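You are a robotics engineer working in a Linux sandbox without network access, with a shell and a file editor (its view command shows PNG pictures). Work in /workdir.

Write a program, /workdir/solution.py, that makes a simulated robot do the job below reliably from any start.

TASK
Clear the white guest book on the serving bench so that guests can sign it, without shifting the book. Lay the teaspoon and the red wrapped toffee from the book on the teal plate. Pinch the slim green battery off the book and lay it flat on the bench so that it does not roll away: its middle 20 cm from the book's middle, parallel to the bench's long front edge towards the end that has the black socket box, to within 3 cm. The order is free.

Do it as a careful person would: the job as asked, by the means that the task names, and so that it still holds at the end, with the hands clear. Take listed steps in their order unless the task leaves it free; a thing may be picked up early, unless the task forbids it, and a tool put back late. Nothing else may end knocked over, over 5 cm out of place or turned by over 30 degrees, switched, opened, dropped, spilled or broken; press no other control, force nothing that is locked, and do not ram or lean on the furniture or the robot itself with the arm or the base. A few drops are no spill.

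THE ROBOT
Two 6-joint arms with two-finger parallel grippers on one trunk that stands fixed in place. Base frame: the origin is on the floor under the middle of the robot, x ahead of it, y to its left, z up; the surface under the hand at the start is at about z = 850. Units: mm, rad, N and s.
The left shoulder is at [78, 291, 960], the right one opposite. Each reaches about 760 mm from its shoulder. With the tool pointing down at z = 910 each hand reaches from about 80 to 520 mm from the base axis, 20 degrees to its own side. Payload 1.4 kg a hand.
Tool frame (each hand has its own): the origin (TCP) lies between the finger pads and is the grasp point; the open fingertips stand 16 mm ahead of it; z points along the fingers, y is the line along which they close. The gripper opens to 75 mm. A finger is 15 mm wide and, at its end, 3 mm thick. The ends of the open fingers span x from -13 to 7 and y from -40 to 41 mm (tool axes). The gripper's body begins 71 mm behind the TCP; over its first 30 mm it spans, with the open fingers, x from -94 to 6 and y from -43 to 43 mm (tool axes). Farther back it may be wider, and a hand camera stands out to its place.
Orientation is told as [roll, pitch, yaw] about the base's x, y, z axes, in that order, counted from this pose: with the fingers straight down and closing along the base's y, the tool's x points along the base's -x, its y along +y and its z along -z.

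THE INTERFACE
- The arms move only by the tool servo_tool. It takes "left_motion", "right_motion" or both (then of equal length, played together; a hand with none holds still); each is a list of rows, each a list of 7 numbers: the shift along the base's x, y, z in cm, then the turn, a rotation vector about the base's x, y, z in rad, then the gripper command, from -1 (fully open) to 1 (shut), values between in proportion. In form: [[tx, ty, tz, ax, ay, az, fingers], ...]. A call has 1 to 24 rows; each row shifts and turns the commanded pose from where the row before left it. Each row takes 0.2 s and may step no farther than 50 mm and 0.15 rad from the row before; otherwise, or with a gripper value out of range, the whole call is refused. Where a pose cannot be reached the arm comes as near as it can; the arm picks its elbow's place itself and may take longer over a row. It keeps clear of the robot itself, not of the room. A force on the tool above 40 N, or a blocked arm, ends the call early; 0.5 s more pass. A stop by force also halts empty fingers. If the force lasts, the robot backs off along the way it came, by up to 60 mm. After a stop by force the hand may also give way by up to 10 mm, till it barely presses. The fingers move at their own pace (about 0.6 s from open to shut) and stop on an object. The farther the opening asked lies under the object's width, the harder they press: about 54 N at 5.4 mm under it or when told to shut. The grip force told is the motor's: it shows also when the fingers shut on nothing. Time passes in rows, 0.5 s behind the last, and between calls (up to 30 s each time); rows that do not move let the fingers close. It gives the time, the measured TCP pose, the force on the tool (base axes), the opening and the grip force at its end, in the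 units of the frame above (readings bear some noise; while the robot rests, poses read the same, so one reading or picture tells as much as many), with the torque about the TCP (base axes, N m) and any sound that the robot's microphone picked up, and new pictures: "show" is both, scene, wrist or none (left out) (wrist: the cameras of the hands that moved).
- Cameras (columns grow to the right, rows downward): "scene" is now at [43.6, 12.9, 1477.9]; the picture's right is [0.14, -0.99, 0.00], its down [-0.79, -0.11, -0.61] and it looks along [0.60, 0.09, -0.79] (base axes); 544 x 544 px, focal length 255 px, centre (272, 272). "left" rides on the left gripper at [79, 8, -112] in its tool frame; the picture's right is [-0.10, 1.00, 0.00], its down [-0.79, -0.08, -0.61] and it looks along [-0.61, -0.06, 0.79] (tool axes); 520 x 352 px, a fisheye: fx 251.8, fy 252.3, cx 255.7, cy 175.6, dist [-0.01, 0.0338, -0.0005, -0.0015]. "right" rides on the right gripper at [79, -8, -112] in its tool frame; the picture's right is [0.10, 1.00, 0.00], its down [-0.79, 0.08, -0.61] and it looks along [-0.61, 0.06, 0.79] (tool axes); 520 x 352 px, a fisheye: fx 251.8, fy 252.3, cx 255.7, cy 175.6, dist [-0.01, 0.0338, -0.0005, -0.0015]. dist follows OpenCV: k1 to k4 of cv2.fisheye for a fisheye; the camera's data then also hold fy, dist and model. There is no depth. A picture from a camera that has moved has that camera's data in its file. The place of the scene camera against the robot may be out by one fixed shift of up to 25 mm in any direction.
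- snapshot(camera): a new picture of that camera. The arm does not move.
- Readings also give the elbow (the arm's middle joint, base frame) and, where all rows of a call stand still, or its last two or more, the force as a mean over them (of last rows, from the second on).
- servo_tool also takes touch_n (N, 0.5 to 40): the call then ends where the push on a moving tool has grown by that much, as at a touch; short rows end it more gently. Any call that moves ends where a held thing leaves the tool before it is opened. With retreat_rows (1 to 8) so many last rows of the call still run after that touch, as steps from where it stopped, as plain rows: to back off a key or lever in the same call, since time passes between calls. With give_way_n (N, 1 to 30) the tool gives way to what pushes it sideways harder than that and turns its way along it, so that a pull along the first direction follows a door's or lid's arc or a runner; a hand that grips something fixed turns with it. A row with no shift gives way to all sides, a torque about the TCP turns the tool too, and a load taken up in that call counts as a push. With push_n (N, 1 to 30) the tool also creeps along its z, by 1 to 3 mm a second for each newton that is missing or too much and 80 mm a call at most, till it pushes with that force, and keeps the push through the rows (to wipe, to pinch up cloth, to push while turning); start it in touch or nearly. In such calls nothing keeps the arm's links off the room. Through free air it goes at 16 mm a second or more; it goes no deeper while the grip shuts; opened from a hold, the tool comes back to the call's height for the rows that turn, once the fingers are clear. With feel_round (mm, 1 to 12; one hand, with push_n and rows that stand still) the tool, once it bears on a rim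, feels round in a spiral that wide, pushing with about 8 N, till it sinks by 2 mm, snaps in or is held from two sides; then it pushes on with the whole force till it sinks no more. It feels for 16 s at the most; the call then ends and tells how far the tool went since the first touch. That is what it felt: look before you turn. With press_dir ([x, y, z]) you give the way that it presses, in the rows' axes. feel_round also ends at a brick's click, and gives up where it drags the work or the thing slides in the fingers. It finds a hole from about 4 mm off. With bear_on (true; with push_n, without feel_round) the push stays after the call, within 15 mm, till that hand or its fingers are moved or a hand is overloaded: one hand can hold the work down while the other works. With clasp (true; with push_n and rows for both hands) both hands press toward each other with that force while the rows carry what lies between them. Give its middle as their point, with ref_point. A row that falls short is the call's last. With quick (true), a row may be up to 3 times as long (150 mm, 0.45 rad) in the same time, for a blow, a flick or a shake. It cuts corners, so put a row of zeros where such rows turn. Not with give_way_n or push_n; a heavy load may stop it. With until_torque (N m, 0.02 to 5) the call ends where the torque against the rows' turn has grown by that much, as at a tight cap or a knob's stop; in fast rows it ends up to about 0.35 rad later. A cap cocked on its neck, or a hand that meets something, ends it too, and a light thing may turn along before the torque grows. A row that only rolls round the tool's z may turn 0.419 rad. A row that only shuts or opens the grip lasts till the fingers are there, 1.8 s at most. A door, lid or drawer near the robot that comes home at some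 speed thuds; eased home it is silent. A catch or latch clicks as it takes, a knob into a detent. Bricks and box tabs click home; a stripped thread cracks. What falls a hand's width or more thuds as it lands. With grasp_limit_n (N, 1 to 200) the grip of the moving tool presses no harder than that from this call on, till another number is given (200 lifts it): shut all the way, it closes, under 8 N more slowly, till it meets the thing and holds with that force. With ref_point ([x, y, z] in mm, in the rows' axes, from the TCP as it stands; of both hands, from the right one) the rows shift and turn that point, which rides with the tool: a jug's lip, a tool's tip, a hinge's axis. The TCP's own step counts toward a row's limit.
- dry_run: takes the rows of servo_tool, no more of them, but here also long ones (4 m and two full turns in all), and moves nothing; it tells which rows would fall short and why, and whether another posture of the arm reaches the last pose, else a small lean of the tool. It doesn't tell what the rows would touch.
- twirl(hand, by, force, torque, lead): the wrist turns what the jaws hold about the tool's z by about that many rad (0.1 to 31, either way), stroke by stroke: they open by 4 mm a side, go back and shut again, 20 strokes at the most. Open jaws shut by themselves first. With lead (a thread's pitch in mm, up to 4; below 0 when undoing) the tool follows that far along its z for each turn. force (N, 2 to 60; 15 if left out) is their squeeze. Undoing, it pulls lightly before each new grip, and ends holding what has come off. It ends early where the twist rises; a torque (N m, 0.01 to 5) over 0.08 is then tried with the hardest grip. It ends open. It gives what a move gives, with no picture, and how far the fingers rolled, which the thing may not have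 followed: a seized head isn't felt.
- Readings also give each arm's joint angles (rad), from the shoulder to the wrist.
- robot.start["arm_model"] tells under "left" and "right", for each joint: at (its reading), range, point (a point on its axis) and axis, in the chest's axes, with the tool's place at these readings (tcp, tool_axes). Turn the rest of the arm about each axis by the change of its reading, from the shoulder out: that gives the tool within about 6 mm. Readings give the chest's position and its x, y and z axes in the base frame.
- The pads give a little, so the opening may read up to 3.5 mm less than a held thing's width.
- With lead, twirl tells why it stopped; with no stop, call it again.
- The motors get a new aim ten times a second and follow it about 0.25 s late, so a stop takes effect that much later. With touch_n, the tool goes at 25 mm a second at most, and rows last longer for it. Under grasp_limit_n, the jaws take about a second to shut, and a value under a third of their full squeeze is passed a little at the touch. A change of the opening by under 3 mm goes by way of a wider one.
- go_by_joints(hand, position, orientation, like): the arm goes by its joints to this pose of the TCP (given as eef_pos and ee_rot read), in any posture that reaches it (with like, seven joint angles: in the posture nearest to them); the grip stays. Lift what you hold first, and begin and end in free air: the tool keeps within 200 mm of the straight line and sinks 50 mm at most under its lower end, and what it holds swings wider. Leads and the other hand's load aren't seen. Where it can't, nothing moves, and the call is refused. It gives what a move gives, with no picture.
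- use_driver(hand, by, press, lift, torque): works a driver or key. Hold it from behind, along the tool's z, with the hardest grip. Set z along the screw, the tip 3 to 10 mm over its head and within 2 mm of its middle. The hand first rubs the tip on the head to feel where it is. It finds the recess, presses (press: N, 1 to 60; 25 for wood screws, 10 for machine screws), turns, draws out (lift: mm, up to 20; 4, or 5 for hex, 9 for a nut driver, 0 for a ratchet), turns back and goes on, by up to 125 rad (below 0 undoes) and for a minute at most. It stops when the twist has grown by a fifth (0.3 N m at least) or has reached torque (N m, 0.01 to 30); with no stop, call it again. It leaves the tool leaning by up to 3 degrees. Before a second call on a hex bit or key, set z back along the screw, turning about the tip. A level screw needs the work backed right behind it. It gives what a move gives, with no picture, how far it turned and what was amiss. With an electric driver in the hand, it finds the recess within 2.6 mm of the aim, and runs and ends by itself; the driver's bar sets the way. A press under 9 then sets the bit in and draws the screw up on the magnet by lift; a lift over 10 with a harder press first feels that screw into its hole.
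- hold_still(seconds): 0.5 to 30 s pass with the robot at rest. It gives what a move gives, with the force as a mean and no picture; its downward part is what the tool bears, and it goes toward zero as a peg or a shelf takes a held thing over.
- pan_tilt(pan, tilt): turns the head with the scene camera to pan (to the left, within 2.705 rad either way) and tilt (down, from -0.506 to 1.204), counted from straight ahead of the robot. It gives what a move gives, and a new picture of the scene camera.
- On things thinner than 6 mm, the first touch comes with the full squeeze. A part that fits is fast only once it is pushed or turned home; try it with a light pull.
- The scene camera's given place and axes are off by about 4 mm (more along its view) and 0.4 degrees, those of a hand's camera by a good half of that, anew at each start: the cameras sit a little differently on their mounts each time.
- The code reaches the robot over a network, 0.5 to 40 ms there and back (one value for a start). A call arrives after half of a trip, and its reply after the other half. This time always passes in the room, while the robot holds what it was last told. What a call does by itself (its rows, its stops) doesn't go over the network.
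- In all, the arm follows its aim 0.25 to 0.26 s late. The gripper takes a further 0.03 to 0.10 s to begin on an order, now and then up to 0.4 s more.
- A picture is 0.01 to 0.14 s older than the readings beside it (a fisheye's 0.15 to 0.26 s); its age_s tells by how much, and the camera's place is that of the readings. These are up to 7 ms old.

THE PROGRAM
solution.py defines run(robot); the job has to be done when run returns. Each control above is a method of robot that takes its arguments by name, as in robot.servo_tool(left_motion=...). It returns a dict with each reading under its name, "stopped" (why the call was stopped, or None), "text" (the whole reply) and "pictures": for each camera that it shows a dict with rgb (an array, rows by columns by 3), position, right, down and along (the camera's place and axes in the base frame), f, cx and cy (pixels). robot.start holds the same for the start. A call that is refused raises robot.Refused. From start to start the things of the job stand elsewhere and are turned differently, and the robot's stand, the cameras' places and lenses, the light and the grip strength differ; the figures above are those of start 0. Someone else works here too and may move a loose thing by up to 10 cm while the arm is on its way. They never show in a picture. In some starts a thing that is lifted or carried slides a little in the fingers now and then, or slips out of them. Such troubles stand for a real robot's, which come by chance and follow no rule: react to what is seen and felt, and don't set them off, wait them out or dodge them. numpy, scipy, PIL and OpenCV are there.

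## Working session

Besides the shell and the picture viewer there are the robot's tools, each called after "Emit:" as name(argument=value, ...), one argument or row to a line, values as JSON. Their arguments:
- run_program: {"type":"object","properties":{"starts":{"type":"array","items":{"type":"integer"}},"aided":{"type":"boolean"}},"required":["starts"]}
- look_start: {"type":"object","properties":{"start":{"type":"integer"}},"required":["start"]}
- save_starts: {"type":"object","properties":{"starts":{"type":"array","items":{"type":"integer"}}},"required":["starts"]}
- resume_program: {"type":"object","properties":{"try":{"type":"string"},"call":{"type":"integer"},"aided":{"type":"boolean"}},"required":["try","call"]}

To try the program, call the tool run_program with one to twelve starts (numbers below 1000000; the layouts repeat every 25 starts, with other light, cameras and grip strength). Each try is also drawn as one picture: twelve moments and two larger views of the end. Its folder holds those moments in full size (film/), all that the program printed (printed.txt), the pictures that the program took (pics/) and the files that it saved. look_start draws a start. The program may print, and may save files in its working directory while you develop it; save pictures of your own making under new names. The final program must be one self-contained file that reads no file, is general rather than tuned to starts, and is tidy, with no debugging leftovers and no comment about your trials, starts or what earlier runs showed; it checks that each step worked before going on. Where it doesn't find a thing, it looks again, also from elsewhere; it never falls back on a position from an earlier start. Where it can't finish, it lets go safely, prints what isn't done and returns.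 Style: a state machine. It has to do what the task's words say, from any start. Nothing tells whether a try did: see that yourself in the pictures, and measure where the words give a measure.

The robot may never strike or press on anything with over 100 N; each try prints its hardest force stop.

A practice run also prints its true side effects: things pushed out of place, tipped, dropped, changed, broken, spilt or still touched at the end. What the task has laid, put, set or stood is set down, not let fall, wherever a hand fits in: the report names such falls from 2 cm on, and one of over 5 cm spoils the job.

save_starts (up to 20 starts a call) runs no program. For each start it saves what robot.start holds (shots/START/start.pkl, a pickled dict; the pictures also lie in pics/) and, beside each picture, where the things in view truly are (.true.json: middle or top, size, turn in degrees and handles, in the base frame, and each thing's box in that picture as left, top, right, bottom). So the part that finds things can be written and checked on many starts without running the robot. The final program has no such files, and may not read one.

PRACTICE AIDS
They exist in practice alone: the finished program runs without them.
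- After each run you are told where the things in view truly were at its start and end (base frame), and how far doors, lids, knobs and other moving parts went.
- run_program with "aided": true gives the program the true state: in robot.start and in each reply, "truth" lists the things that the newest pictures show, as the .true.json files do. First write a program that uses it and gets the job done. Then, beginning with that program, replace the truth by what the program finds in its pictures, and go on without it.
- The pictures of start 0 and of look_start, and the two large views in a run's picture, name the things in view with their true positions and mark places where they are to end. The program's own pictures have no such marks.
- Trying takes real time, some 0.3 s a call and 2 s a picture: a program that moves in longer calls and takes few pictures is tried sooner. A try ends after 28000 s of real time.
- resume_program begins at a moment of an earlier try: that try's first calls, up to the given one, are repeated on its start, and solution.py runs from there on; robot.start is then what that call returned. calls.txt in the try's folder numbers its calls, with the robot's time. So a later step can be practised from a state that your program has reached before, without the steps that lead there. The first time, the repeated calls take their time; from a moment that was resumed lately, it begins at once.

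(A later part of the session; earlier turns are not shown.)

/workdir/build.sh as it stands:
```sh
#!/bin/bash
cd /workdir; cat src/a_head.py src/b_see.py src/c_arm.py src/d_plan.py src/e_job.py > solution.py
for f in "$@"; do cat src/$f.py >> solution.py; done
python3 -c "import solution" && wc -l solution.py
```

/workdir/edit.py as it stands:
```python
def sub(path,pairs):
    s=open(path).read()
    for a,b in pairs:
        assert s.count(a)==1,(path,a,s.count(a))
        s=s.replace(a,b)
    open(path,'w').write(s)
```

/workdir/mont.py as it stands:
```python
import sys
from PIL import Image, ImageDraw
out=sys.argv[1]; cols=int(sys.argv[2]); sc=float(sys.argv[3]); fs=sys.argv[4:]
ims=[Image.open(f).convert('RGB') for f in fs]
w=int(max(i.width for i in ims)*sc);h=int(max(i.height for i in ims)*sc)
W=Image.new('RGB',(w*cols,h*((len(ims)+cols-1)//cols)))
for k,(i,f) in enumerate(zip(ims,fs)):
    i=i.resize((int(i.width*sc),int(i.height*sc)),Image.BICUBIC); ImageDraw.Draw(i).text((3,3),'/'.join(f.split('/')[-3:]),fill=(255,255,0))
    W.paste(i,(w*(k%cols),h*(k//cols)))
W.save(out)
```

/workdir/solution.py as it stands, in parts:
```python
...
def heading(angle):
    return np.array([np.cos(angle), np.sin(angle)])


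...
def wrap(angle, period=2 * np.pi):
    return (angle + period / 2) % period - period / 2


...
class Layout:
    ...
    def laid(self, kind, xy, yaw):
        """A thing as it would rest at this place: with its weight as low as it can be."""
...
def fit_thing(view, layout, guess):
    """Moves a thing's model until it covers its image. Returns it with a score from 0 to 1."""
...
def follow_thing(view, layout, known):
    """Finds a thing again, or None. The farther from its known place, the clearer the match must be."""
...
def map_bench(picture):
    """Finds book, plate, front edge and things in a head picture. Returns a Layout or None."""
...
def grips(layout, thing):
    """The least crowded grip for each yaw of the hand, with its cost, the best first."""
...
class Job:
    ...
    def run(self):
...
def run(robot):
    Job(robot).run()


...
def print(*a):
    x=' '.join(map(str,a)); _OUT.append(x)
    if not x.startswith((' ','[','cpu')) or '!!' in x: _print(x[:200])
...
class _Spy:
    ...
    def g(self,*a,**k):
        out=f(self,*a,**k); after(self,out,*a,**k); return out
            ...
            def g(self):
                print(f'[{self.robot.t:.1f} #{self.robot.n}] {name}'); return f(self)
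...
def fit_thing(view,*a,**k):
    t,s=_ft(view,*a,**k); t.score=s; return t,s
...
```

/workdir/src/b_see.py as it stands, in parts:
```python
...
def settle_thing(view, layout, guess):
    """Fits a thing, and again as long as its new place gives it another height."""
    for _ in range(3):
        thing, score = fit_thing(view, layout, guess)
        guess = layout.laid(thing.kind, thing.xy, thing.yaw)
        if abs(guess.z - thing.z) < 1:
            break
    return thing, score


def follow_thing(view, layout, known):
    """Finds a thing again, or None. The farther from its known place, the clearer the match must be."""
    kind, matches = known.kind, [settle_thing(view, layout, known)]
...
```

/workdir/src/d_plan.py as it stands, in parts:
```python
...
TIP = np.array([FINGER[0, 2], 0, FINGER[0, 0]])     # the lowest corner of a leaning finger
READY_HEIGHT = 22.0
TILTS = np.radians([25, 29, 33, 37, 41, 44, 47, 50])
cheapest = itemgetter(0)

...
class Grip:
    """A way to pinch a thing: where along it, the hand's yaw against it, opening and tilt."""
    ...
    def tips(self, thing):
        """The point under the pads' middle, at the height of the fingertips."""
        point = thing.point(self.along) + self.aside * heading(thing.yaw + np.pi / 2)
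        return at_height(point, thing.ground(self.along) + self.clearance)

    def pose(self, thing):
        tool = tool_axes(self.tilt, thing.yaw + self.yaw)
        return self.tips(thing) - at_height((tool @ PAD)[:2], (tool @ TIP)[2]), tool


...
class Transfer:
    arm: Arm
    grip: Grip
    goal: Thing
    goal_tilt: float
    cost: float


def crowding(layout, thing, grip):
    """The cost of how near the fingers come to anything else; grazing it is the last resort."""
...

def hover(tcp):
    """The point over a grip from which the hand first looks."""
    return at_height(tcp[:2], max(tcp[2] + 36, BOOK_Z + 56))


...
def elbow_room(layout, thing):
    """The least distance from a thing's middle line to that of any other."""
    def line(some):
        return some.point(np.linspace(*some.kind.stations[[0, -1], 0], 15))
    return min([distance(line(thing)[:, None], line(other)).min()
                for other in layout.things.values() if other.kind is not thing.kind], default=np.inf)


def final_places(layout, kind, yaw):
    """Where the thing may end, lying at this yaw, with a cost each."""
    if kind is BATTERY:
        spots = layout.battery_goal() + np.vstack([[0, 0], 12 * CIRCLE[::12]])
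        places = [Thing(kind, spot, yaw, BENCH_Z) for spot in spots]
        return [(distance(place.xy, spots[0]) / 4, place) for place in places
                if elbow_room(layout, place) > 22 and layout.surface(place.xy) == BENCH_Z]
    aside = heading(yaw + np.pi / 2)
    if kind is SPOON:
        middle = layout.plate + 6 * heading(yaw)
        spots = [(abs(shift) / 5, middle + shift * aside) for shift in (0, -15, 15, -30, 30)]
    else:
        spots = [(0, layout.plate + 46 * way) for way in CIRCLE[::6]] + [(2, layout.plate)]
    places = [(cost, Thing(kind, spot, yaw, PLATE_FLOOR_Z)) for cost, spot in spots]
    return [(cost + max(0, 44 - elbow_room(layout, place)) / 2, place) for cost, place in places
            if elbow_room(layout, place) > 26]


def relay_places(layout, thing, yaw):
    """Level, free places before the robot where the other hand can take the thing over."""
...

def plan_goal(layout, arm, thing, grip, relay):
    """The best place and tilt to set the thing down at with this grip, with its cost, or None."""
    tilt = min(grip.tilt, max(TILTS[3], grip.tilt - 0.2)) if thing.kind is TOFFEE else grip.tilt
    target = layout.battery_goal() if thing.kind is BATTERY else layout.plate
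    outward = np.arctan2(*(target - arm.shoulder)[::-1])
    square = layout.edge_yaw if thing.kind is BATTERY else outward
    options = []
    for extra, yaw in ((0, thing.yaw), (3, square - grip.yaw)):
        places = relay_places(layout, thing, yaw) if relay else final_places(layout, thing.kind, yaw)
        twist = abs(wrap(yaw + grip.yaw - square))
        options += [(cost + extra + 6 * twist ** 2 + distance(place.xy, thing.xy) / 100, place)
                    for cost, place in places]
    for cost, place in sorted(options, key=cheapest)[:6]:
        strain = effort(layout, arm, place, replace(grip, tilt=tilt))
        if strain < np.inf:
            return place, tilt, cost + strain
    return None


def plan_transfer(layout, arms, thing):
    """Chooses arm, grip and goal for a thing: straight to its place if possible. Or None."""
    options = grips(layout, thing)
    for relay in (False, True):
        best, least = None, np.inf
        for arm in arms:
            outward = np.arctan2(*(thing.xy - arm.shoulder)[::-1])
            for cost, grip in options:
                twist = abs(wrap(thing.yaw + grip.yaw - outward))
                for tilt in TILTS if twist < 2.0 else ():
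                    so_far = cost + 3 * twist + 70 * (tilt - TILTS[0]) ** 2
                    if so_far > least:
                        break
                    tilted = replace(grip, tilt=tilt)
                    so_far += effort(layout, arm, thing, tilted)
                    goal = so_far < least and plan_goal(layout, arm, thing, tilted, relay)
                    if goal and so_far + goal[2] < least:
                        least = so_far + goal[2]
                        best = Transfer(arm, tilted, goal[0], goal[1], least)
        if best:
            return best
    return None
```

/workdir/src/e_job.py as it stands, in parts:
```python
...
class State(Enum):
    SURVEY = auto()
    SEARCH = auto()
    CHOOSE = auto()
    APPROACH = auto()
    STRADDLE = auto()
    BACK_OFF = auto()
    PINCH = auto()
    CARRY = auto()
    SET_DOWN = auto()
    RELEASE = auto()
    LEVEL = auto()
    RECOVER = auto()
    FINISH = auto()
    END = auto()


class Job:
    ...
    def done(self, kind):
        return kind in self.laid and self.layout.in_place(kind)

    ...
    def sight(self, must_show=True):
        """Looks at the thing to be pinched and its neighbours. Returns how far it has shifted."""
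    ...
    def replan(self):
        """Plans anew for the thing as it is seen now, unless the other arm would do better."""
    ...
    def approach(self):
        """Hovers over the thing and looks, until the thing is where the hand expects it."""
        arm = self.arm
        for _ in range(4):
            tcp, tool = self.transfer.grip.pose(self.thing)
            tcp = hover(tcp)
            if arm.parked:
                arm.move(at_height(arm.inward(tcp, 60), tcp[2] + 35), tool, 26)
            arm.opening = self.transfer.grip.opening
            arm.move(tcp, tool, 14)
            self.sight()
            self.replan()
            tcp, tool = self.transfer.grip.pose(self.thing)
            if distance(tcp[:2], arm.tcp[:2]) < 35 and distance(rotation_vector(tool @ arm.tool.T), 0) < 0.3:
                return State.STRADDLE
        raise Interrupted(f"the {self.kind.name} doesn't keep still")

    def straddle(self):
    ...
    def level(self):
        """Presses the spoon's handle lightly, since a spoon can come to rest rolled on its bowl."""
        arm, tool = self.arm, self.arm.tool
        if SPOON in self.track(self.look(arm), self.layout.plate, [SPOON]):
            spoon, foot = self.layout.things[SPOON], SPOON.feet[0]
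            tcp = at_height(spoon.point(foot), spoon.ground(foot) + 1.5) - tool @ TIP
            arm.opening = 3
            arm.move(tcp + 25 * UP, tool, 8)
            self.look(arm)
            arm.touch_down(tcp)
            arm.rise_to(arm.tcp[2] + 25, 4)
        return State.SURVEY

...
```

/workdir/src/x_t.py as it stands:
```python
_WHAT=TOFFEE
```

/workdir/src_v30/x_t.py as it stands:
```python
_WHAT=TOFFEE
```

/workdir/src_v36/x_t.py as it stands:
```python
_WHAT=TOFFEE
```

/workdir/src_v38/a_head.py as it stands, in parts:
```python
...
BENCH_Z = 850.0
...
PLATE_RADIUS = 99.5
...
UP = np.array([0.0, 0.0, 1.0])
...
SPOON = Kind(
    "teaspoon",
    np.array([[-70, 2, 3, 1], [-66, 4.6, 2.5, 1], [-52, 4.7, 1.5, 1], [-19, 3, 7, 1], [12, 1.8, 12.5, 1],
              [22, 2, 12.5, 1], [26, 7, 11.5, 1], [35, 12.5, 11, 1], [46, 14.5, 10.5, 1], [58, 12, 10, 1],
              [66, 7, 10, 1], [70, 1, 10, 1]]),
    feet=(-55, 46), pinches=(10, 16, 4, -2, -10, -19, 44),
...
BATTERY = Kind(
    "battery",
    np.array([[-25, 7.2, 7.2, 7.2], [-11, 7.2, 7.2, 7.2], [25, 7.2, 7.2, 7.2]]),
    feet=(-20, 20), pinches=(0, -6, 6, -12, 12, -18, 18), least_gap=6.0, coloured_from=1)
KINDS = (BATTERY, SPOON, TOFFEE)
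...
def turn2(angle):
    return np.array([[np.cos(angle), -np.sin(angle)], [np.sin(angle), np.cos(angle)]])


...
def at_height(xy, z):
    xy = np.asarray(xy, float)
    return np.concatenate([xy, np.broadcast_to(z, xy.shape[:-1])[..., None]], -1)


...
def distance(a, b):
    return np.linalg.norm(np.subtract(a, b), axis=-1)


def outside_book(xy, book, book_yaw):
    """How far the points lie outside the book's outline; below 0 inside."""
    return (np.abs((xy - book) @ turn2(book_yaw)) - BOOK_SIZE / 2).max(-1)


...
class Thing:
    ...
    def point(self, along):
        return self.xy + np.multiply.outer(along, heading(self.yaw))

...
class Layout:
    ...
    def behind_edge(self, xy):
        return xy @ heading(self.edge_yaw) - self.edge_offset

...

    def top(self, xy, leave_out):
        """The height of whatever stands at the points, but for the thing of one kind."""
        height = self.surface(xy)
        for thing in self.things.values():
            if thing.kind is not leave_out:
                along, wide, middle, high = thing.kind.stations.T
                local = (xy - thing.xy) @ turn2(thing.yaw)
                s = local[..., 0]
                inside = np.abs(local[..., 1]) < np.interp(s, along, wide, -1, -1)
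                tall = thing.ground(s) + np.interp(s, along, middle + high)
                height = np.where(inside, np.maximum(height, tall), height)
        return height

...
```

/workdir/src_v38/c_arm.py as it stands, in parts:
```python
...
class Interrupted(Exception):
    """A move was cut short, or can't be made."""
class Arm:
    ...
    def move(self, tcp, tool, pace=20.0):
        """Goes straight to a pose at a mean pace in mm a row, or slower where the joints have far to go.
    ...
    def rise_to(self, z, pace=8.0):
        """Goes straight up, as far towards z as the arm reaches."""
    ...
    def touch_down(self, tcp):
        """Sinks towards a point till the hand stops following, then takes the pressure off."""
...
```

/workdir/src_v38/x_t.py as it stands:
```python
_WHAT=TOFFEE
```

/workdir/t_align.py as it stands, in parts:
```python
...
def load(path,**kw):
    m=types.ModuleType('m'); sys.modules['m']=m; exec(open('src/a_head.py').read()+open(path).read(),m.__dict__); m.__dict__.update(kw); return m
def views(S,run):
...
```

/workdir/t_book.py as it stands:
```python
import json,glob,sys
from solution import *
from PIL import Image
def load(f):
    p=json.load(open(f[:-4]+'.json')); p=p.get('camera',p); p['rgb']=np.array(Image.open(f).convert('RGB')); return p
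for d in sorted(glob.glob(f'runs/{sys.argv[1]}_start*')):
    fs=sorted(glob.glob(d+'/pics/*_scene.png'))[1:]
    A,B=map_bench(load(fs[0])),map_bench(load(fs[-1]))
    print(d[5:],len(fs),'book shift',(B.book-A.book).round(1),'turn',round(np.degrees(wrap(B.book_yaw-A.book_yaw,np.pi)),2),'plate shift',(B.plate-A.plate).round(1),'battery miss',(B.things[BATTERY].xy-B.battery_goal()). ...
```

```bash
cd /workdir && grep -v -e "shift" -e move runs/040_start19/trace.txt | cut -c1-130 | sed -n 2,22p; echo; grep -v -e "shift" -e move runs/040_start8/trace.txt | cut -c1-130 | sed -n 2,30p
cat > t_tuck.py <<'EOF'
import sys,glob,pickle,numpy as np
from multiprocessing import Pool
import solution as S
from t_align import views
def rel(th,t,off): return f"d{(th.xy-off-t['centre'][:2]).round().astype(int)} y{np.degrees(S.wrap(th.yaw-np.radians(t['yaw']))):.0f} z{th.z:.0f} sl{th.slope:.2f}"
def work(run):
    d=pickle.load(open(run+'/log.pkl','rb')); T={t['name']:t for t in d['start']['truth']}; last=None
    drop=[i for i,(n,k,r) in enumerate(d['log']) if n=='servo_tool' and len(k.get('left_motion',[]))==5 and k['left_motion'][-1][-1]==.5][0]
    for i,(n,k,r) in enumerate(d['log']):
        T.update({t['name']:t for t in r.get('truth',[])})
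        if n=='pan_tilt' and i>drop: last=(i,r); break
    L=S.map_bench(last[1]['pictures']['scene']); t=T['teaspoon']; off=L.book-T['guest book']['centre'][:2]
    u=S.heading(np.radians(t['yaw'])); p=np.array(T['side plate']['centre'][:2])-t['centre'][:2]
    out=f"{run[5:]} r{u[0]*p[1]-u[1]*p[0]:.0f} at{p@u:.0f} z{t['centre'][2]:.0f} t{t['tilt']} HEAD "
    th=L.things.get(S.SPOON); out+=rel(th,t,off) if th else 'none'
    for e,v,T,side,rep in [x for x in views(S,run) if x[0]['n']>last[0]][:3:2]:
        off=e['state'][6:8]-T['guest book']['centre'][:2]; L.plate=e['state'][9:]; L.book=e['state'][6:8]; t=T['teaspoon']
        new=S.follow_thing(v,L,th or L.laid(S.SPOON,off+t['centre'][:2],0.))
        out+=' | '+(rel(new,t,off)+f" s{S.fit_thing(v,L,new)[1]:.2f}" if new else 'none'); th=new or th
    if th:
        L.things[S.SPOON]=th; g=S.grips(L,th)
        out+=' | '+(f"grip c{g[0][0]:.0f} a{g[0][1].along}" if g else 'no grip')
    return out
if __name__=='__main__':
    with Pool(2) as p: print('\n'.join(p.map(work,[r for q in sys.argv[1].split(',') for r in sorted(glob.glob(f'runs/{q}*'))])))
EOF
./build.sh; python3 t_tuck.py 040
```

```text
    survey book [506.0, 19.0] edge 0.5 141.9 tea [511.5, 94.3] -0.5 z861 s0.00 (true [512.0, 95.0, 868.0] 0 tilt 0) | bat [508.5, 
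[16.1 #5] CHOOSE
    plan teaspoon left along 10 aside 0 yaw 0.0 open 25.8 clear 5.5 tilt [25.0, 25.0] goal [519.1, 233.3] -0.5 cost 2.9
[16.1 #5] APPROACH
    look 8 [-5.3, 1.7, -6.2] [-0.6, 4.2, 3.0] plate [7.2, 214.8] 64 50 off 3  
    sight tea [510.8, 95.5] -0.3 z861 s0.53 (true [512.0, 95.0, 868.0] 0 tilt 0) | bat [510.0, -34.4] 0.3 z861 s0.80 (true [512.0,
    plan teaspoon left along 10 aside 0 yaw 0.0 open 25.8 clear 5.5 tilt [25.0, 25.0] goal [519.2, 233.7] -0.3 cost 2.9
[27.9 #8] STRADDLE
    look 10 [-4.6, 3.6, -8.1] [-0.7, 4.4, 3.1] plate [7.3, 214.9] 65 45 off 1  
    sight tea [510.8, 96.0] -0.3 z861 s0.53 (true [512.0, 95.0, 868.0] 0 tilt 0) | bat [510.0, -34.4] 0.0 z861 s0.81 (true [512.0,
      creep True err [0.0, -0.3, 0.5]
    look 16 [-4.4, 3.7, -7.8] [-0.8, 4.5, 3.0] plate [7.2, 214.9] 63 44 off 1  
    sight tea [511.3, 95.7] 0.3 z861 s0.51 (true [512.0, 95.0, 868.0] 0 tilt 0) | bat [510.0, -34.4] 0.0 z861 s0.81 (true [512.0, 
[38.0 #16] PINCH
      fingers 0.0 gap 4.6 29.4 [510.6, 89.5, 885.0]
      fingers 0.0 gap 0.1 20.5 [515.4, 141.5, 914.5]
carry: test drop
[49.4 #21] RECOVER
      fingers 25.8 gap 25.9 0.2 [514.4, 141.5, 914.4]
[50.8 #22] SURVEY
    survey book [506.4, 19.3] edge 0.5 141.9 tea [511.1, 138.3] 3.9 z850 s0.00 (true [513.0, 139.0, 857.0] 4 tilt 13) | bat [507.5

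    survey book [476.4, -60.6] edge 0.5 161.5 tea [482.0, 21.0] -0.2 z861 s0.00 (true [482.0, 21.0, 868.0] 0 tilt 0) | bat [479.6,
[10.6 #3] CHOOSE
    plan teaspoon left along 10 aside 0 yaw 0.0 open 25.8 clear 5.5 tilt [25.0, 25.0] goal [469.4, 189.2] -0.2 cost 4.0
[10.6 #3] APPROACH
    look 6 [-4.0, -9.0, -4.0] [1.5, 0.9, -0.1] plate [-15.7, 249.8] 67 36 off 0  
    sight tea [464.3, -5.0] 0.8 z861 s0.65 (true [471.0, -6.0, 868.0] -1 tilt 13) | bat [480.6, -108.8] 0.0 z861 s0.86 (true [482.
    plan teaspoon left along 10 aside 0 yaw 0.0 open 12.8 clear 5.5 tilt [25.0, 25.0] goal [466.8, 189.3] 0.8 cost 7.8
[23.1 #6] STRADDLE
    look 8 [-2.0, -6.4, -4.6] [1.7, 1.1, 0.2] plate [-15.9, 249.8] 79 37 off 0  
    sight tea [468.8, -4.9] 1.8 z861 s0.68 (true [471.0, -6.0, 868.0] -1 tilt 13) | bat [480.6, -108.7] 0.8 z861 s0.84 (true [482.
      creep True err [-0.8, -0.3, -0.2]
    look 15 [-1.7, -6.3, -4.4] [1.6, 1.0, 0.0] plate [-15.1, 249.9] 81 34 off 1  
    sight tea [471.6, -0.2] 7.5 z861 s0.44 (true [471.0, -6.0, 868.0] -1 tilt 13) | bat [480.6, -108.7] 0.8 z861 s0.83 (true [482.
      creep True err [-0.9, -1.8, -1.8]
    look 19 [-3.4, -8.5, -4.6] [1.6, 1.1, -0.2] plate [-15.3, 250.0] 77 34 off 1  
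    sight tea [471.6, -0.2] 7.5 z861 s0.44 (true [471.0, -6.0, 868.0] -1 tilt 13) | bat [480.6, -107.0] 1.4 z861 s0.82 (true [482.
      creep True err [-0.4, 0.9, -2.1]
    look 25 [-3.5, -8.6, -4.8] [1.7, 1.0, -0.1] plate [-15.4, 249.9] 76 34 off 2  
    sight tea [468.6, -0.7] -3.9 z861 s0.57 (true [472.0, -1.0, 868.0] -5 tilt 13) | bat [480.6, -107.0] 2.0 z861 s0.82 (true [482
[46.9 #25] PINCH
    look 27 [-3.1, -8.2, -4.7] [1.6, 1.0, -0.1] plate [-15.7, 249.9] 74 34 off 2  
    sight tea [451.9, 0.3] -3.6 z861 s0.58 (true [472.0, -1.0, 868.0] -5 tilt 13) | bat [480.3, -106.9] 1.6 z861 s0.83 (true [482.
      fingers 0.0 gap 0.0 25.8 [475.0, -12.7, 891.7]
pinch: the fingers missed the teaspoon
[52.4 #28] RECOVER
      fingers 12.8 gap 13.1 0.2 [474.5, -11.9, 891.2]
[53.9 #29] SURVEY
    survey book [476.3, -60.9] edge 0.5 161.5 tea [473.1, 3.7] -7.4 z861 s0.00 (true [473.0, 4.0, 868.0] -9 tilt 13) | bat [478.8,
[66.5 #33] CHOOSE
1377 solution.py
040_start0 r116 at1 z857 t18 HEAD d[ 0 -2] y-1 z851 sl0.00 | d[-2 -1] y-1 z851 sl0.00 s0.75 | d[-1 -1] y-2 z851 sl0.00 s0.72 | grip c8 a10
040_start1 r115 at-5 z857 t18 HEAD d[0 0] y-1 z850 sl0.00 | d[0 0] y-1 z850 sl0.00 s0.74 | d[-2 -1] y-1 z850 sl0.00 s0.73 | grip c8 a10
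040_start13 r116 at8 z857 t18 HEAD d[-4 -1] y0 z850 sl0.00 | d[-1  0] y-1 z850 sl0.00 s0.61 | d[-1 -1] y-1 z850 sl0.00 s0.57 | grip c4 a10
040_start16 r105 at-14 z857 t13 HEAD d[-2  1] y1 z850 sl0.00 | d[-1  1] y-1 z850 sl0.00 s0.69 | d[1 1] y0 z850 sl0.00 s0.66 | grip c135 a16
040_start19 r160 at5 z857 t13 HEAD d[-2 -1] y-0 z850 sl0.00 | d[-2  0] y0 z850 sl0.00 s0.78 | d[-1  0] y1 z850 sl0.00 s0.77 | grip c12 a16
040_start2 r105 at-37 z857 t0 HEAD d[ 0 -1] y1 z850 sl0.00 | d[-1  0] y0 z850 sl0.00 s0.71 | d[-2  0] y1 z850 sl0.00 s0.73 | grip c24 a10
040_start20 r113 at-14 z857 t18 HEAD d[1 0] y-1 z850 sl0.00 | d[-1  0] y-1 z850 sl0.00 s0.56 | d[-1 -1] y-2 z850 sl0.00 s0.55 | grip c9 a10
040_start22 r117 at-19 z857 t0 HEAD d[ 0 -2] y0 z850 sl0.00 | d[-2  0] y1 z850 sl0.00 s0.72 | d[-2  1] y0 z850 sl0.00 s0.65 | grip c4 a10
040_start23 r109 at-27 z857 t0 HEAD d[ 1 -3] y1 z850 sl0.00 | d[-3  0] y1 z850 sl0.00 s0.64 | d[-3  0] y1 z850 sl0.00 s0.63 | grip c24 a10
040_start5 r109 at-34 z857 t0 HEAD d[0 0] y0 z850 sl0.00 | d[-2  0] y-0 z850 sl0.00 s0.71 | d[-2  0] y0 z850 sl0.00 s0.71 | grip c9 a10
040_start8 r132 at12 z857 t0 HEAD d[ 0 -2] y-0 z850 sl0.00 | d[-2  0] y1 z850 sl0.00 s0.71 | d[-2  0] y0 z850 sl0.00 s0.70 | grip c8 a10
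040_start9 r108 at-28 z857 t0 HEAD d[ 0 -1] y-0 z850 sl0.00 | d[-2  0] y-0 z850 sl0.00 s0.65 | d[-2  0] y-0 z850 sl0.00 s0.63 | grip c24 a10
```

```bash
cd /workdir && sed -n 70,78p runs/039_start222/calls.txt; echo '
_WHAT=SPOON' > src/x_t.py; cat > src/x_after.py <<'EOF'


_choose=Job.choose
def _only(self):
    for k in KINDS:
        if k is not SPOON: self.attempts[k]=99
    self.done=lambda k: k is not SPOON or Job.done(self,k)
    return _choose(self)
Job.choose=_only
EOF
./build.sh z_debug x_after
```

```text
70 141.7 s servo_tool
71 143.8 s servo_tool
72 148.0 s servo_tool
73 150.2 s servo_tool
74 151.9 s servo_tool
75 155.2 s servo_tool
76 160.4 s servo_tool
77 161.4 s pan_tilt
78 169.7 s servo_tool
1456 solution.py
```

Emit:
resume_program(
  try="039_start222",
  call=77,
  aided=true,
)

```text
start 222: the program crashed; ended at 161 s after 0 calls; force stops 0; side effects: teaspoon doesn't lie flat; teaspoon was let fall 3 cm into its place; picture: runs/041_start222/film.png
truly, at the start (base frame, mm): teaspoon middle [556.0, -3.0, 868.0], turned 0.0 degrees; side plate middle [524.0, 201.0, 860.0], turned 130.0 degrees; wrapped toffee middle [556.0, -58.0, 867.0], turned 0.0 degrees; aa battery middle [556.0, -133.0, 868.0], turned 0.0 degrees; serving bench left end top [560.0, -50.0, 850.0], turned 0.0 degrees; guest book middle [556.0, -73.0, 855.0], turned 0.0 degrees
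truly, at the end (base frame, mm): teaspoon middle [530.0, 101.0, 868.0], turned 5.0 degrees; side plate middle [524.0, 201.0, 860.0], turned 130.0 degrees; wrapped toffee middle [556.0, -58.0, 867.0], turned 0.0 degrees; aa battery middle [581.0, -278.0, 857.0], turned -177.0 degrees; serving bench left end top [560.0, -50.0, 850.0], turned 0.0 degrees
truly, parts that move: top serving bench drawer slides from 0 (shut) to 638 (open) mm: 0 at the start, 0 to 0 on the way, 0 at the end; white lantern door turns from 0 (shut) to 120 (open) degrees: 0 at the start, 0 to 0 on the way, 0 at the end
Traceback (most recent call last):
  File "solution.py", line 1443, in run
    t0=_time.process_time(); job=Job(_Spy(robot))
                                 ~~~^^^^^^^^^^^^^
  File "solution.py", line 1092, in __init__
    self.arms = [Arm(robot, side) for side in ("left", "right")]
                 ~~~^^^^^^^^^^^^^
  File "solution.py", line 683, in __init__
    camera, (tcp, tool) = View(robot.start["pictures"][side]), self.read_pose
                               ~~~~~~~~~~~~~~~~~~~~~~~^^^^^^
KeyError: 'left'
```

```bash
cd /workdir && cat >> src/x_after.py <<'EOF'
_run=run
def run(robot):
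    for side in ('left','right'):
        if side not in robot.start['pictures']:
            rep=robot.snapshot(camera=side); robot.start['pictures'][side]=rep['pictures'][side] if 'pictures' in rep else rep
    _run(robot)
EOF
./build.sh z_debug x_after
```

```text
1462 solution.py
```

Emit:
resume_program(
  try="039_start222",
  call=77,
  aided=true,
)

```text
start 222: the program ran to its end; ended at 277 s after 83 calls; force stops 0; side effects: none; picture: runs/042_start222/film.png
truly, at the start (base frame, mm): teaspoon middle [556.0, -3.0, 868.0], turned 0.0 degrees; side plate middle [524.0, 201.0, 860.0], turned 130.0 degrees; wrapped toffee middle [556.0, -58.0, 867.0], turned 0.0 degrees; aa battery middle [556.0, -133.0, 868.0], turned 0.0 degrees; serving bench left end top [560.0, -50.0, 850.0], turned 0.0 degrees; guest book middle [556.0, -73.0, 855.0], turned 0.0 degrees
truly, at the end (base frame, mm): teaspoon middle [542.0, 204.0, 865.0], turned 4.0 degrees; side plate middle [521.0, 201.0, 860.0], turned 131.0 degrees; wrapped toffee middle [556.0, -58.0, 867.0], turned 0.0 degrees; aa battery middle [581.0, -278.0, 857.0], turned -177.0 degrees; serving bench left end top [560.0, -50.0, 850.0], turned 0.0 degrees
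truly, parts that move: kitchen scale tare button slides from 0 (shut) to 2 (open) mm: -0 at the start, -0 to -0 on the way, -0 at the end; white lantern door turns from 0 (shut) to 120 (open) degrees: 0 at the start, 0 to 0 on the way, 0 at the end; white lantern carry ring turns from 0 (shut) to 95 (open) degrees: 0 at the start, 0 to 0 on the way, 0 at the end; left serving bench door turns from 0 (shut) to 108 (open) degrees: 0 at the start, 0 to 0 on the way, 0 at the end
Not done: battery, toffee
```

```bash
cd /workdir && grep -v -e "shift" -e move runs/042_start222/trace.txt | cut -c1-130 | sed -n 2,34p; P=runs/042_start222/pics; python3 mont.py pics/m.png 3 0.85 $(ls $P/*_left.png | sed -n 2,4p)
cat > t_222.py <<'EOF'
import json,glob,sys
from solution import *
from PIL import Image
def load(f):
    p=json.load(open(f[:-4]+'.json')); p['rgb']=np.array(Image.open(f).convert('RGB')); return p
for n in ('097','146'):
    L=map_bench(load(f'runs/039_start222/pics/{n}_scene.png')); t=L.things.get(SPOON)
    if t:
        u=heading(t.yaw); p=L.plate-t.xy; print(n,t.xy-L.book+[556,-73],np.degrees(t.yaw),t.z,t.slope,'r',u[0]*p[1]-u[1]*p[0],'at',p@u,L.plate-L.book+[556,-73],[(round(c),g.along,g.clearance) for c,g in grips(L,t)])
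EOF
./build.sh; python3 t_222.py
```

```text
    survey book [567.2, -71.9] edge 0.5 136.6 bat [594.4, -276.5] -174.3 z850 s0.00 (true [581.0, -278.0, 857.0] -177 tilt 13) | t
[165.5 #3] CHOOSE
    plan teaspoon left along 10 aside 0 yaw 0.0 open 25.8 clear 8.6 tilt [25.0, 25.0] goal [540.6, 201.6] 0.4 cost 8.8
[165.5 #3] APPROACH
    look 6 [10.4, 3.0, -1.8] [-0.3, 1.2, -1.6] plate [-33.4, 273.4] 80 40 off 0  
    sight tea [516.4, 99.9] 7.5 z862 s0.41 (true [530.0, 101.0, 868.0] 5 tilt 20) | bat [583.2, -277.7] -174.3 z850 s0.00 (true [5
    plan teaspoon left along 10 aside 0 yaw 0.0 open 25.8 clear 8.6 tilt [25.0, 25.0] goal [539.7, 202.3] 7.5 cost 9.6
[176.8 #6] STRADDLE
    look 8 [11.0, 4.9, -2.1] [-0.3, 1.5, -1.3] plate [-33.2, 273.5] 67 44 off 0  
    sight tea [524.1, 98.7] -0.1 z862 s0.50 (true [530.0, 101.0, 868.0] 5 tilt 20) | bat [583.2, -277.7] -174.3 z850 s0.00 (true [
      creep True err [-0.1, -0.5, 0.6]
    look 16 [10.9, 4.5, -1.7] [-0.3, 1.4, -1.4] plate [-33.4, 273.1] 63 38 off 0  
    sight tea [510.6, 100.4] 6.1 z862 s0.39 (true [530.0, 101.0, 868.0] 5 tilt 20) | bat [583.2, -277.7] -174.3 z850 s0.00 (true [
[189.0 #16] BACK_OFF
[192.7 #17] APPROACH
    look 19 [10.8, 4.9, -1.9] [-0.2, 1.6, -1.3] plate [-33.3, 273.7] 76 47 off 0  
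    sight tea [506.8, 98.8] 0.1 z861 s0.33 (true [530.0, 101.0, 868.0] 5 tilt 20) | bat [583.2, -277.7] -174.3 z850 s0.00 (true [5
    plan teaspoon left along 10 aside 0 yaw 0.0 open 25.8 clear 8.6 tilt [25.0, 25.0] goal [539.8, 201.8] 0.1 cost 8.8
[195.9 #19] STRADDLE
    look 21 [10.0, 2.6, -1.8] [-0.2, 1.4, -1.6] plate [-33.5, 274.0] 79 40 off 0  
    sight tea [513.8, 101.4] 11.5 z861 s0.37 (true [530.0, 101.0, 868.0] 5 tilt 20) | bat [583.2, -277.7] -174.3 z850 s0.00 (true 
      creep True err [1.2, -0.5, 1.2]
    look 31 [10.6, 2.9, -1.6] [-0.2, 1.2, -1.5] plate [-33.2, 272.8] 72 37 off 0  
    sight tea [513.8, 101.4] 11.5 z861 s0.37 (true [530.0, 101.0, 868.0] 5 tilt 20) | bat [583.2, -277.7] -174.3 z850 s0.00 (true 
[209.7 #31] PINCH
    look 33 [10.5, 2.3, -1.8] [-0.1, 1.2, -1.6] plate [-33.3, 272.9] 71 36 off 0  
    sight tea [513.8, 101.4] 11.5 z861 s0.37 (true [530.0, 101.0, 868.0] 5 tilt 20) | bat [583.2, -277.7] -174.3 z850 s0.00 (true 
    look 35 [10.4, 2.2, -1.7] [-0.1, 1.3, -1.6] plate [-33.2, 273.0] 71 35 off 0  
    sight tea [513.8, 101.4] 11.5 z861 s0.37 (true [530.0, 101.0, 868.0] 5 tilt 20) | bat [583.2, -277.7] -174.3 z850 s0.00 (true 
      fingers 0.0 gap 5.4 28.6 [533.1, 104.3, 886.5]
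[221.2 #36] CARRY
    look 40 [9.7, 0.5, -0.9] [-0.4, 1.0, -1.6] plate [-36.0, 272.6] 53 47 off 0  
[229.1 #40] SET_DOWN
1377 solution.py
097 [517.76032099  98.59557393] -0.5729577951308229 863.0744411110346 0.0 r 101.31412139885519 at 4.699982633145813 [523.47319295 199.85763062] [(5, 4, np.float64(7.580645161290324)), (5, 4, np.float64(7.580645161290324))]
146 [521.78261384  95.73292799] -2.4555334077035282 863.8753611540156 -0.040000000000000036 r 98.90003789852285 at -5.626444595852171 [520.39861125 194.78321276] [(5, 4, np.float64(7.580645161290324)), (5, 4, np.float64(7.580645161290324))]
```

View /workdir/pics/m.png

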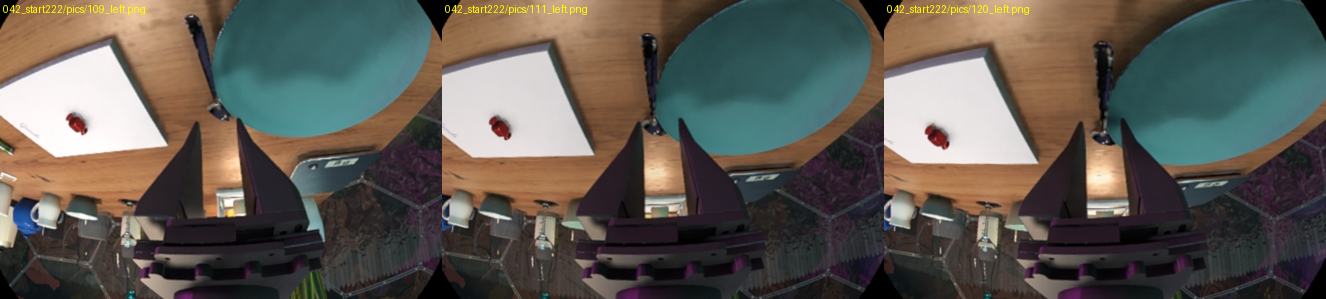

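```bash
cd /workdir && python3 t_book.py 039 | cut -c1-110 && python3 - <<'EOF'
from edit import sub
sub('src/a_head.py',[
('''    def top(self, xy, leave_out):''','''    def astride_rim(self, thing):
        """Whether a thing reaches over or under the plate's rim, with bare bench under its feet."""
        along = np.linspace(*thing.kind.stations[[0, -1], 0], 29)
        inmost = distance(thing.point(along), self.plate) - np.interp(along, *thing.kind.stations.T[:2])
        feet = thing.point(thing.kind.feet)
        return (inmost.min() < PLATE_RADIUS and distance(feet, self.plate).min() > PLATE_RADIUS - 8
                and outside_book(feet, self.book, self.book_yaw).min() > 0)

    def top(self, xy, leave_out):''')])
sub('src/b_see.py',[
('''    """Fits a thing, and again as long as its new place gives it another height."""
    for _ in range(3):
        thing, score = fit_thing(view, layout, guess)
        guess = layout.laid(thing.kind, thing.xy, thing.yaw)
        if abs(guess.z - thing.z) < 1:
            break
    return thing, score
''','''    """Fits a thing, and again as long as its new place gives it another height."""
    for _ in range(3):
        thing, score = fit_thing(view, layout, guess)
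        guess = layout.laid(thing.kind, thing.xy, thing.yaw)
        if abs(guess.z - thing.z) < 1:
            break
    if thing.z > BENCH_Z and layout.astride_rim(thing):     # it may as well lie under the rim
        return max((thing, score), fit_thing(view, layout, replace(thing, z=BENCH_Z, slope=0.0)),
                   key=itemgetter(1))
    return thing, score
''')])
sub('src/d_plan.py',[
('''    goal_tilt: float
    cost: float
''','''    goal_tilt: float
    cost: float
    dragged: bool
'''),
('''def hover(tcp):''','''def bowl_presses(layout, spoon):
    """Like grips, but with the fingers together, their tips inside the spoon's bowl."""
    bowl, bests = SPOON.feet[1], []
    for yaw in (0, np.pi):
        presses = [Grip(bowl + ahead, aside, yaw, NEARLY_SHUT, 2.0) for ahead in (0, 6) for aside in range(-6, 7, 3)]
        bests.append(min(((press.along - bowl + abs(press.aside) + crowding(layout, spoon, press), press)
                          for press in presses), key=cheapest))
    return bests


def hover(tcp):'''),
('''READY_HEIGHT = 22.0
''','''READY_HEIGHT = 22.0
NEARLY_SHUT = 3.0
'''),
('''def final_places(layout, kind, yaw):
    """Where the thing may end, lying at this yaw, with a cost each."""
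''','''def final_places(layout, thing, yaw):
    """Where the thing may end, lying at this yaw, with a cost each."""
    kind = thing.kind
'''),
('''def plan_goal(layout, arm, thing, grip, relay):
    """The best place and tilt to set the thing down at with this grip, with its cost, or None."""
''','''def drag_places(layout, spoon, _):
    """Where the spoon ends when its bowl is drawn over bare bench; the more room at its neck the better."""
    (handle, bowl), places = spoon.point(SPOON.feet), []
    ahead, left = turn2(spoon.yaw).T
    outward = left * np.sign((bowl - layout.plate) @ left)
    for forth, aside in np.mgrid[0:50:12, 0:30:4].reshape(2, -1).T:
        way = np.linspace(bowl, bowl + forth * ahead + aside * outward, 5)[1:]
        yaw = np.arctan2(*(way[-1] - handle)[::-1])
        place = Thing(SPOON, way[-1] - SPOON.feet[1] * heading(yaw), yaw, BENCH_Z)
        clear_of_book = outside_book(way, layout.book, layout.book_yaw).min() > 16
        if (clear_of_book or aside == 0) and layout.behind_edge(way[-1]) > 25 and elbow_room(layout, place) > 26:
            room = distance(place.point(SPOON.pinches[0]), layout.plate) - PLATE_RADIUS
            places.append((3 * max(18 - room, 0) + forth / 5, place))
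    return places


def plan_goal(layout, arm, thing, grip, find_places):
    """The best place and tilt to bring the thing to with this grip, with its cost, or None."""
'''),
('''        places = relay_places(layout, thing, yaw) if relay else final_places(layout, thing.kind, yaw)
''',''),
('''                    for cost, place in places]
    for cost, place in sorted(options, key=cheapest)[:6]:''','''                    for cost, place in find_places(layout, thing, yaw)]
    for cost, place in sorted(options, key=cheapest)[:12]:'''),
('''    options = grips(layout, thing)
    for relay in (False, True):
''','''    pinches = grips(layout, thing)
    ways = [(pinches, final_places), (pinches, relay_places)]
    if thing.kind is SPOON and thing.z < BENCH_Z + 3:
        hemmed_in = layout.astride_rim(thing) or not pinches or pinches[0][0] > 45
        ways.insert(0 if hemmed_in else 2, (bowl_presses(layout, thing), drag_places))
    for options, find_places in ways:
'''),
('''plan_goal(layout, arm, thing, tilted, relay)''','''plan_goal(layout, arm, thing, tilted, find_places)'''),
('''Transfer(arm, tilted, goal[0], goal[1], least)''','''Transfer(arm, tilted, goal[0], goal[1], least, find_places is drag_places)''')])
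sub('src/e_job.py',[
('''    STRADDLE = auto()
''','''    DRAG = auto()
    STRADDLE = auto()
'''),
('''            self.sight()
            self.replan()
''','''            if self.sight() > 15 and self.kind is BATTERY:      # only the head tells its ends apart
                return State.SURVEY
            self.replan()
'''),
('''                return State.STRADDLE
        raise Interrupted(f"the {self.kind.name} doesn't keep still")
''','''                return State.DRAG if self.transfer.dragged else State.STRADDLE
        raise Interrupted(f"the {self.kind.name} doesn't keep still")

    def drag(self):
        """Draws the spoon clear of the plate's rim, with the fingertips in its bowl."""
        arm, press = self.arm, self.transfer.grip
        arm.opening = press.opening
        tcp, tool = press.pose(self.thing)
        arm.move(tcp + (READY_HEIGHT + 8) * UP, tool, 7)
        if self.sight(must_show=False) > 8:
            return State.BACK_OFF
        if not arm.touch_down(press.pose(self.thing)[0]):
            raise Interrupted("the fingers don't find the teaspoon's bowl")
        arm.move(at_height(press.tips(self.transfer.goal)[:2] + (tcp - press.tips(self.thing))[:2], arm.tcp[2]),
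                 arm.tool, 3)
        arm.rise_to(arm.tcp[2] + 25, 4)
        return State.SURVEY
'''),
('''                plan = plan_goal(layout, arm, goal, transfer.grip, False) \\
                    or plan_goal(layout, arm, goal, transfer.grip, True)
''','''                plan = (plan_goal(layout, arm, goal, transfer.grip, final_places)
                        or plan_goal(layout, arm, goal, transfer.grip, relay_places))
'''),
("arm.opening = 3\n","arm.opening = NEARLY_SHUT\n")])
EOF
./build.sh; python3 t_222.py
```

```text
039_start212 4 book shift [-0.2 -0.4] turn 0.01 plate shift [-0.2 -0.7] battery miss [ 2. -1.]
039_start213 5 book shift [ 0.4 -0.4] turn 0.16 plate shift [ 0.6 -0.2] battery miss [ 2. -3.]
039_start214 4 book shift [0.2 0. ] turn 0.02 plate shift [0.5 0.1] battery miss [ 1. -2.]
039_start215 4 book shift [0.3 0.1] turn 0.08 plate shift [0.4 0. ] battery miss [0. 4.]
039_start216 5 book shift [ 0.1 -0.1] turn 0.03 plate shift [ 0.2 -0.1] battery miss [0. 0.]
039_start217 4 book shift [-0.   0.7] turn -0.03 plate shift [0.3 0.9] battery miss [3. 0.]
039_start218 4 book shift [-0.  -0.3] turn 0.02 plate shift [-0.  -0.3] battery miss [ 2. -1.]
039_start219 4 book shift [-0.  -0.3] turn 0.03 plate shift [-0.1 -0.3] battery miss [-4. -1.]
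039_start220 6 book shift [0.2 0.4] turn -0.01 plate shift [0.4 0.4] battery miss [-15.  -1.]
039_start221 4 book shift [ 0. -0.] turn -0.02 plate shift [-0.1 -0.1] battery miss [1. 2.]
039_start222 12 book shift [ 0.7 -1. ] turn 0.0 plate shift [-2.  -5.6] battery miss [22. -1.]
039_start223 4 book shift [-0.2  0.7] turn 0.04 plate shift [0.1 0.4] battery miss [ 1. -2.]
1437 solution.py
097 [527.78232062 100.7454631 ] -0.7775855791061169 850.0 0.0 r 99.04456101982458 at -5.653783247199945 [523.47319295 199.85763062] []
146 [521.78261384  95.73292799] -2.4555334077035282 863.8753611540156 -0.040000000000000036 r 98.90003789852285 at -5.626444595852171 [520.39861125 194.78321276] [(5, 4, np.float64(7.580645161290324)), (5, 4, np.float64(7.580645161290324))]
```

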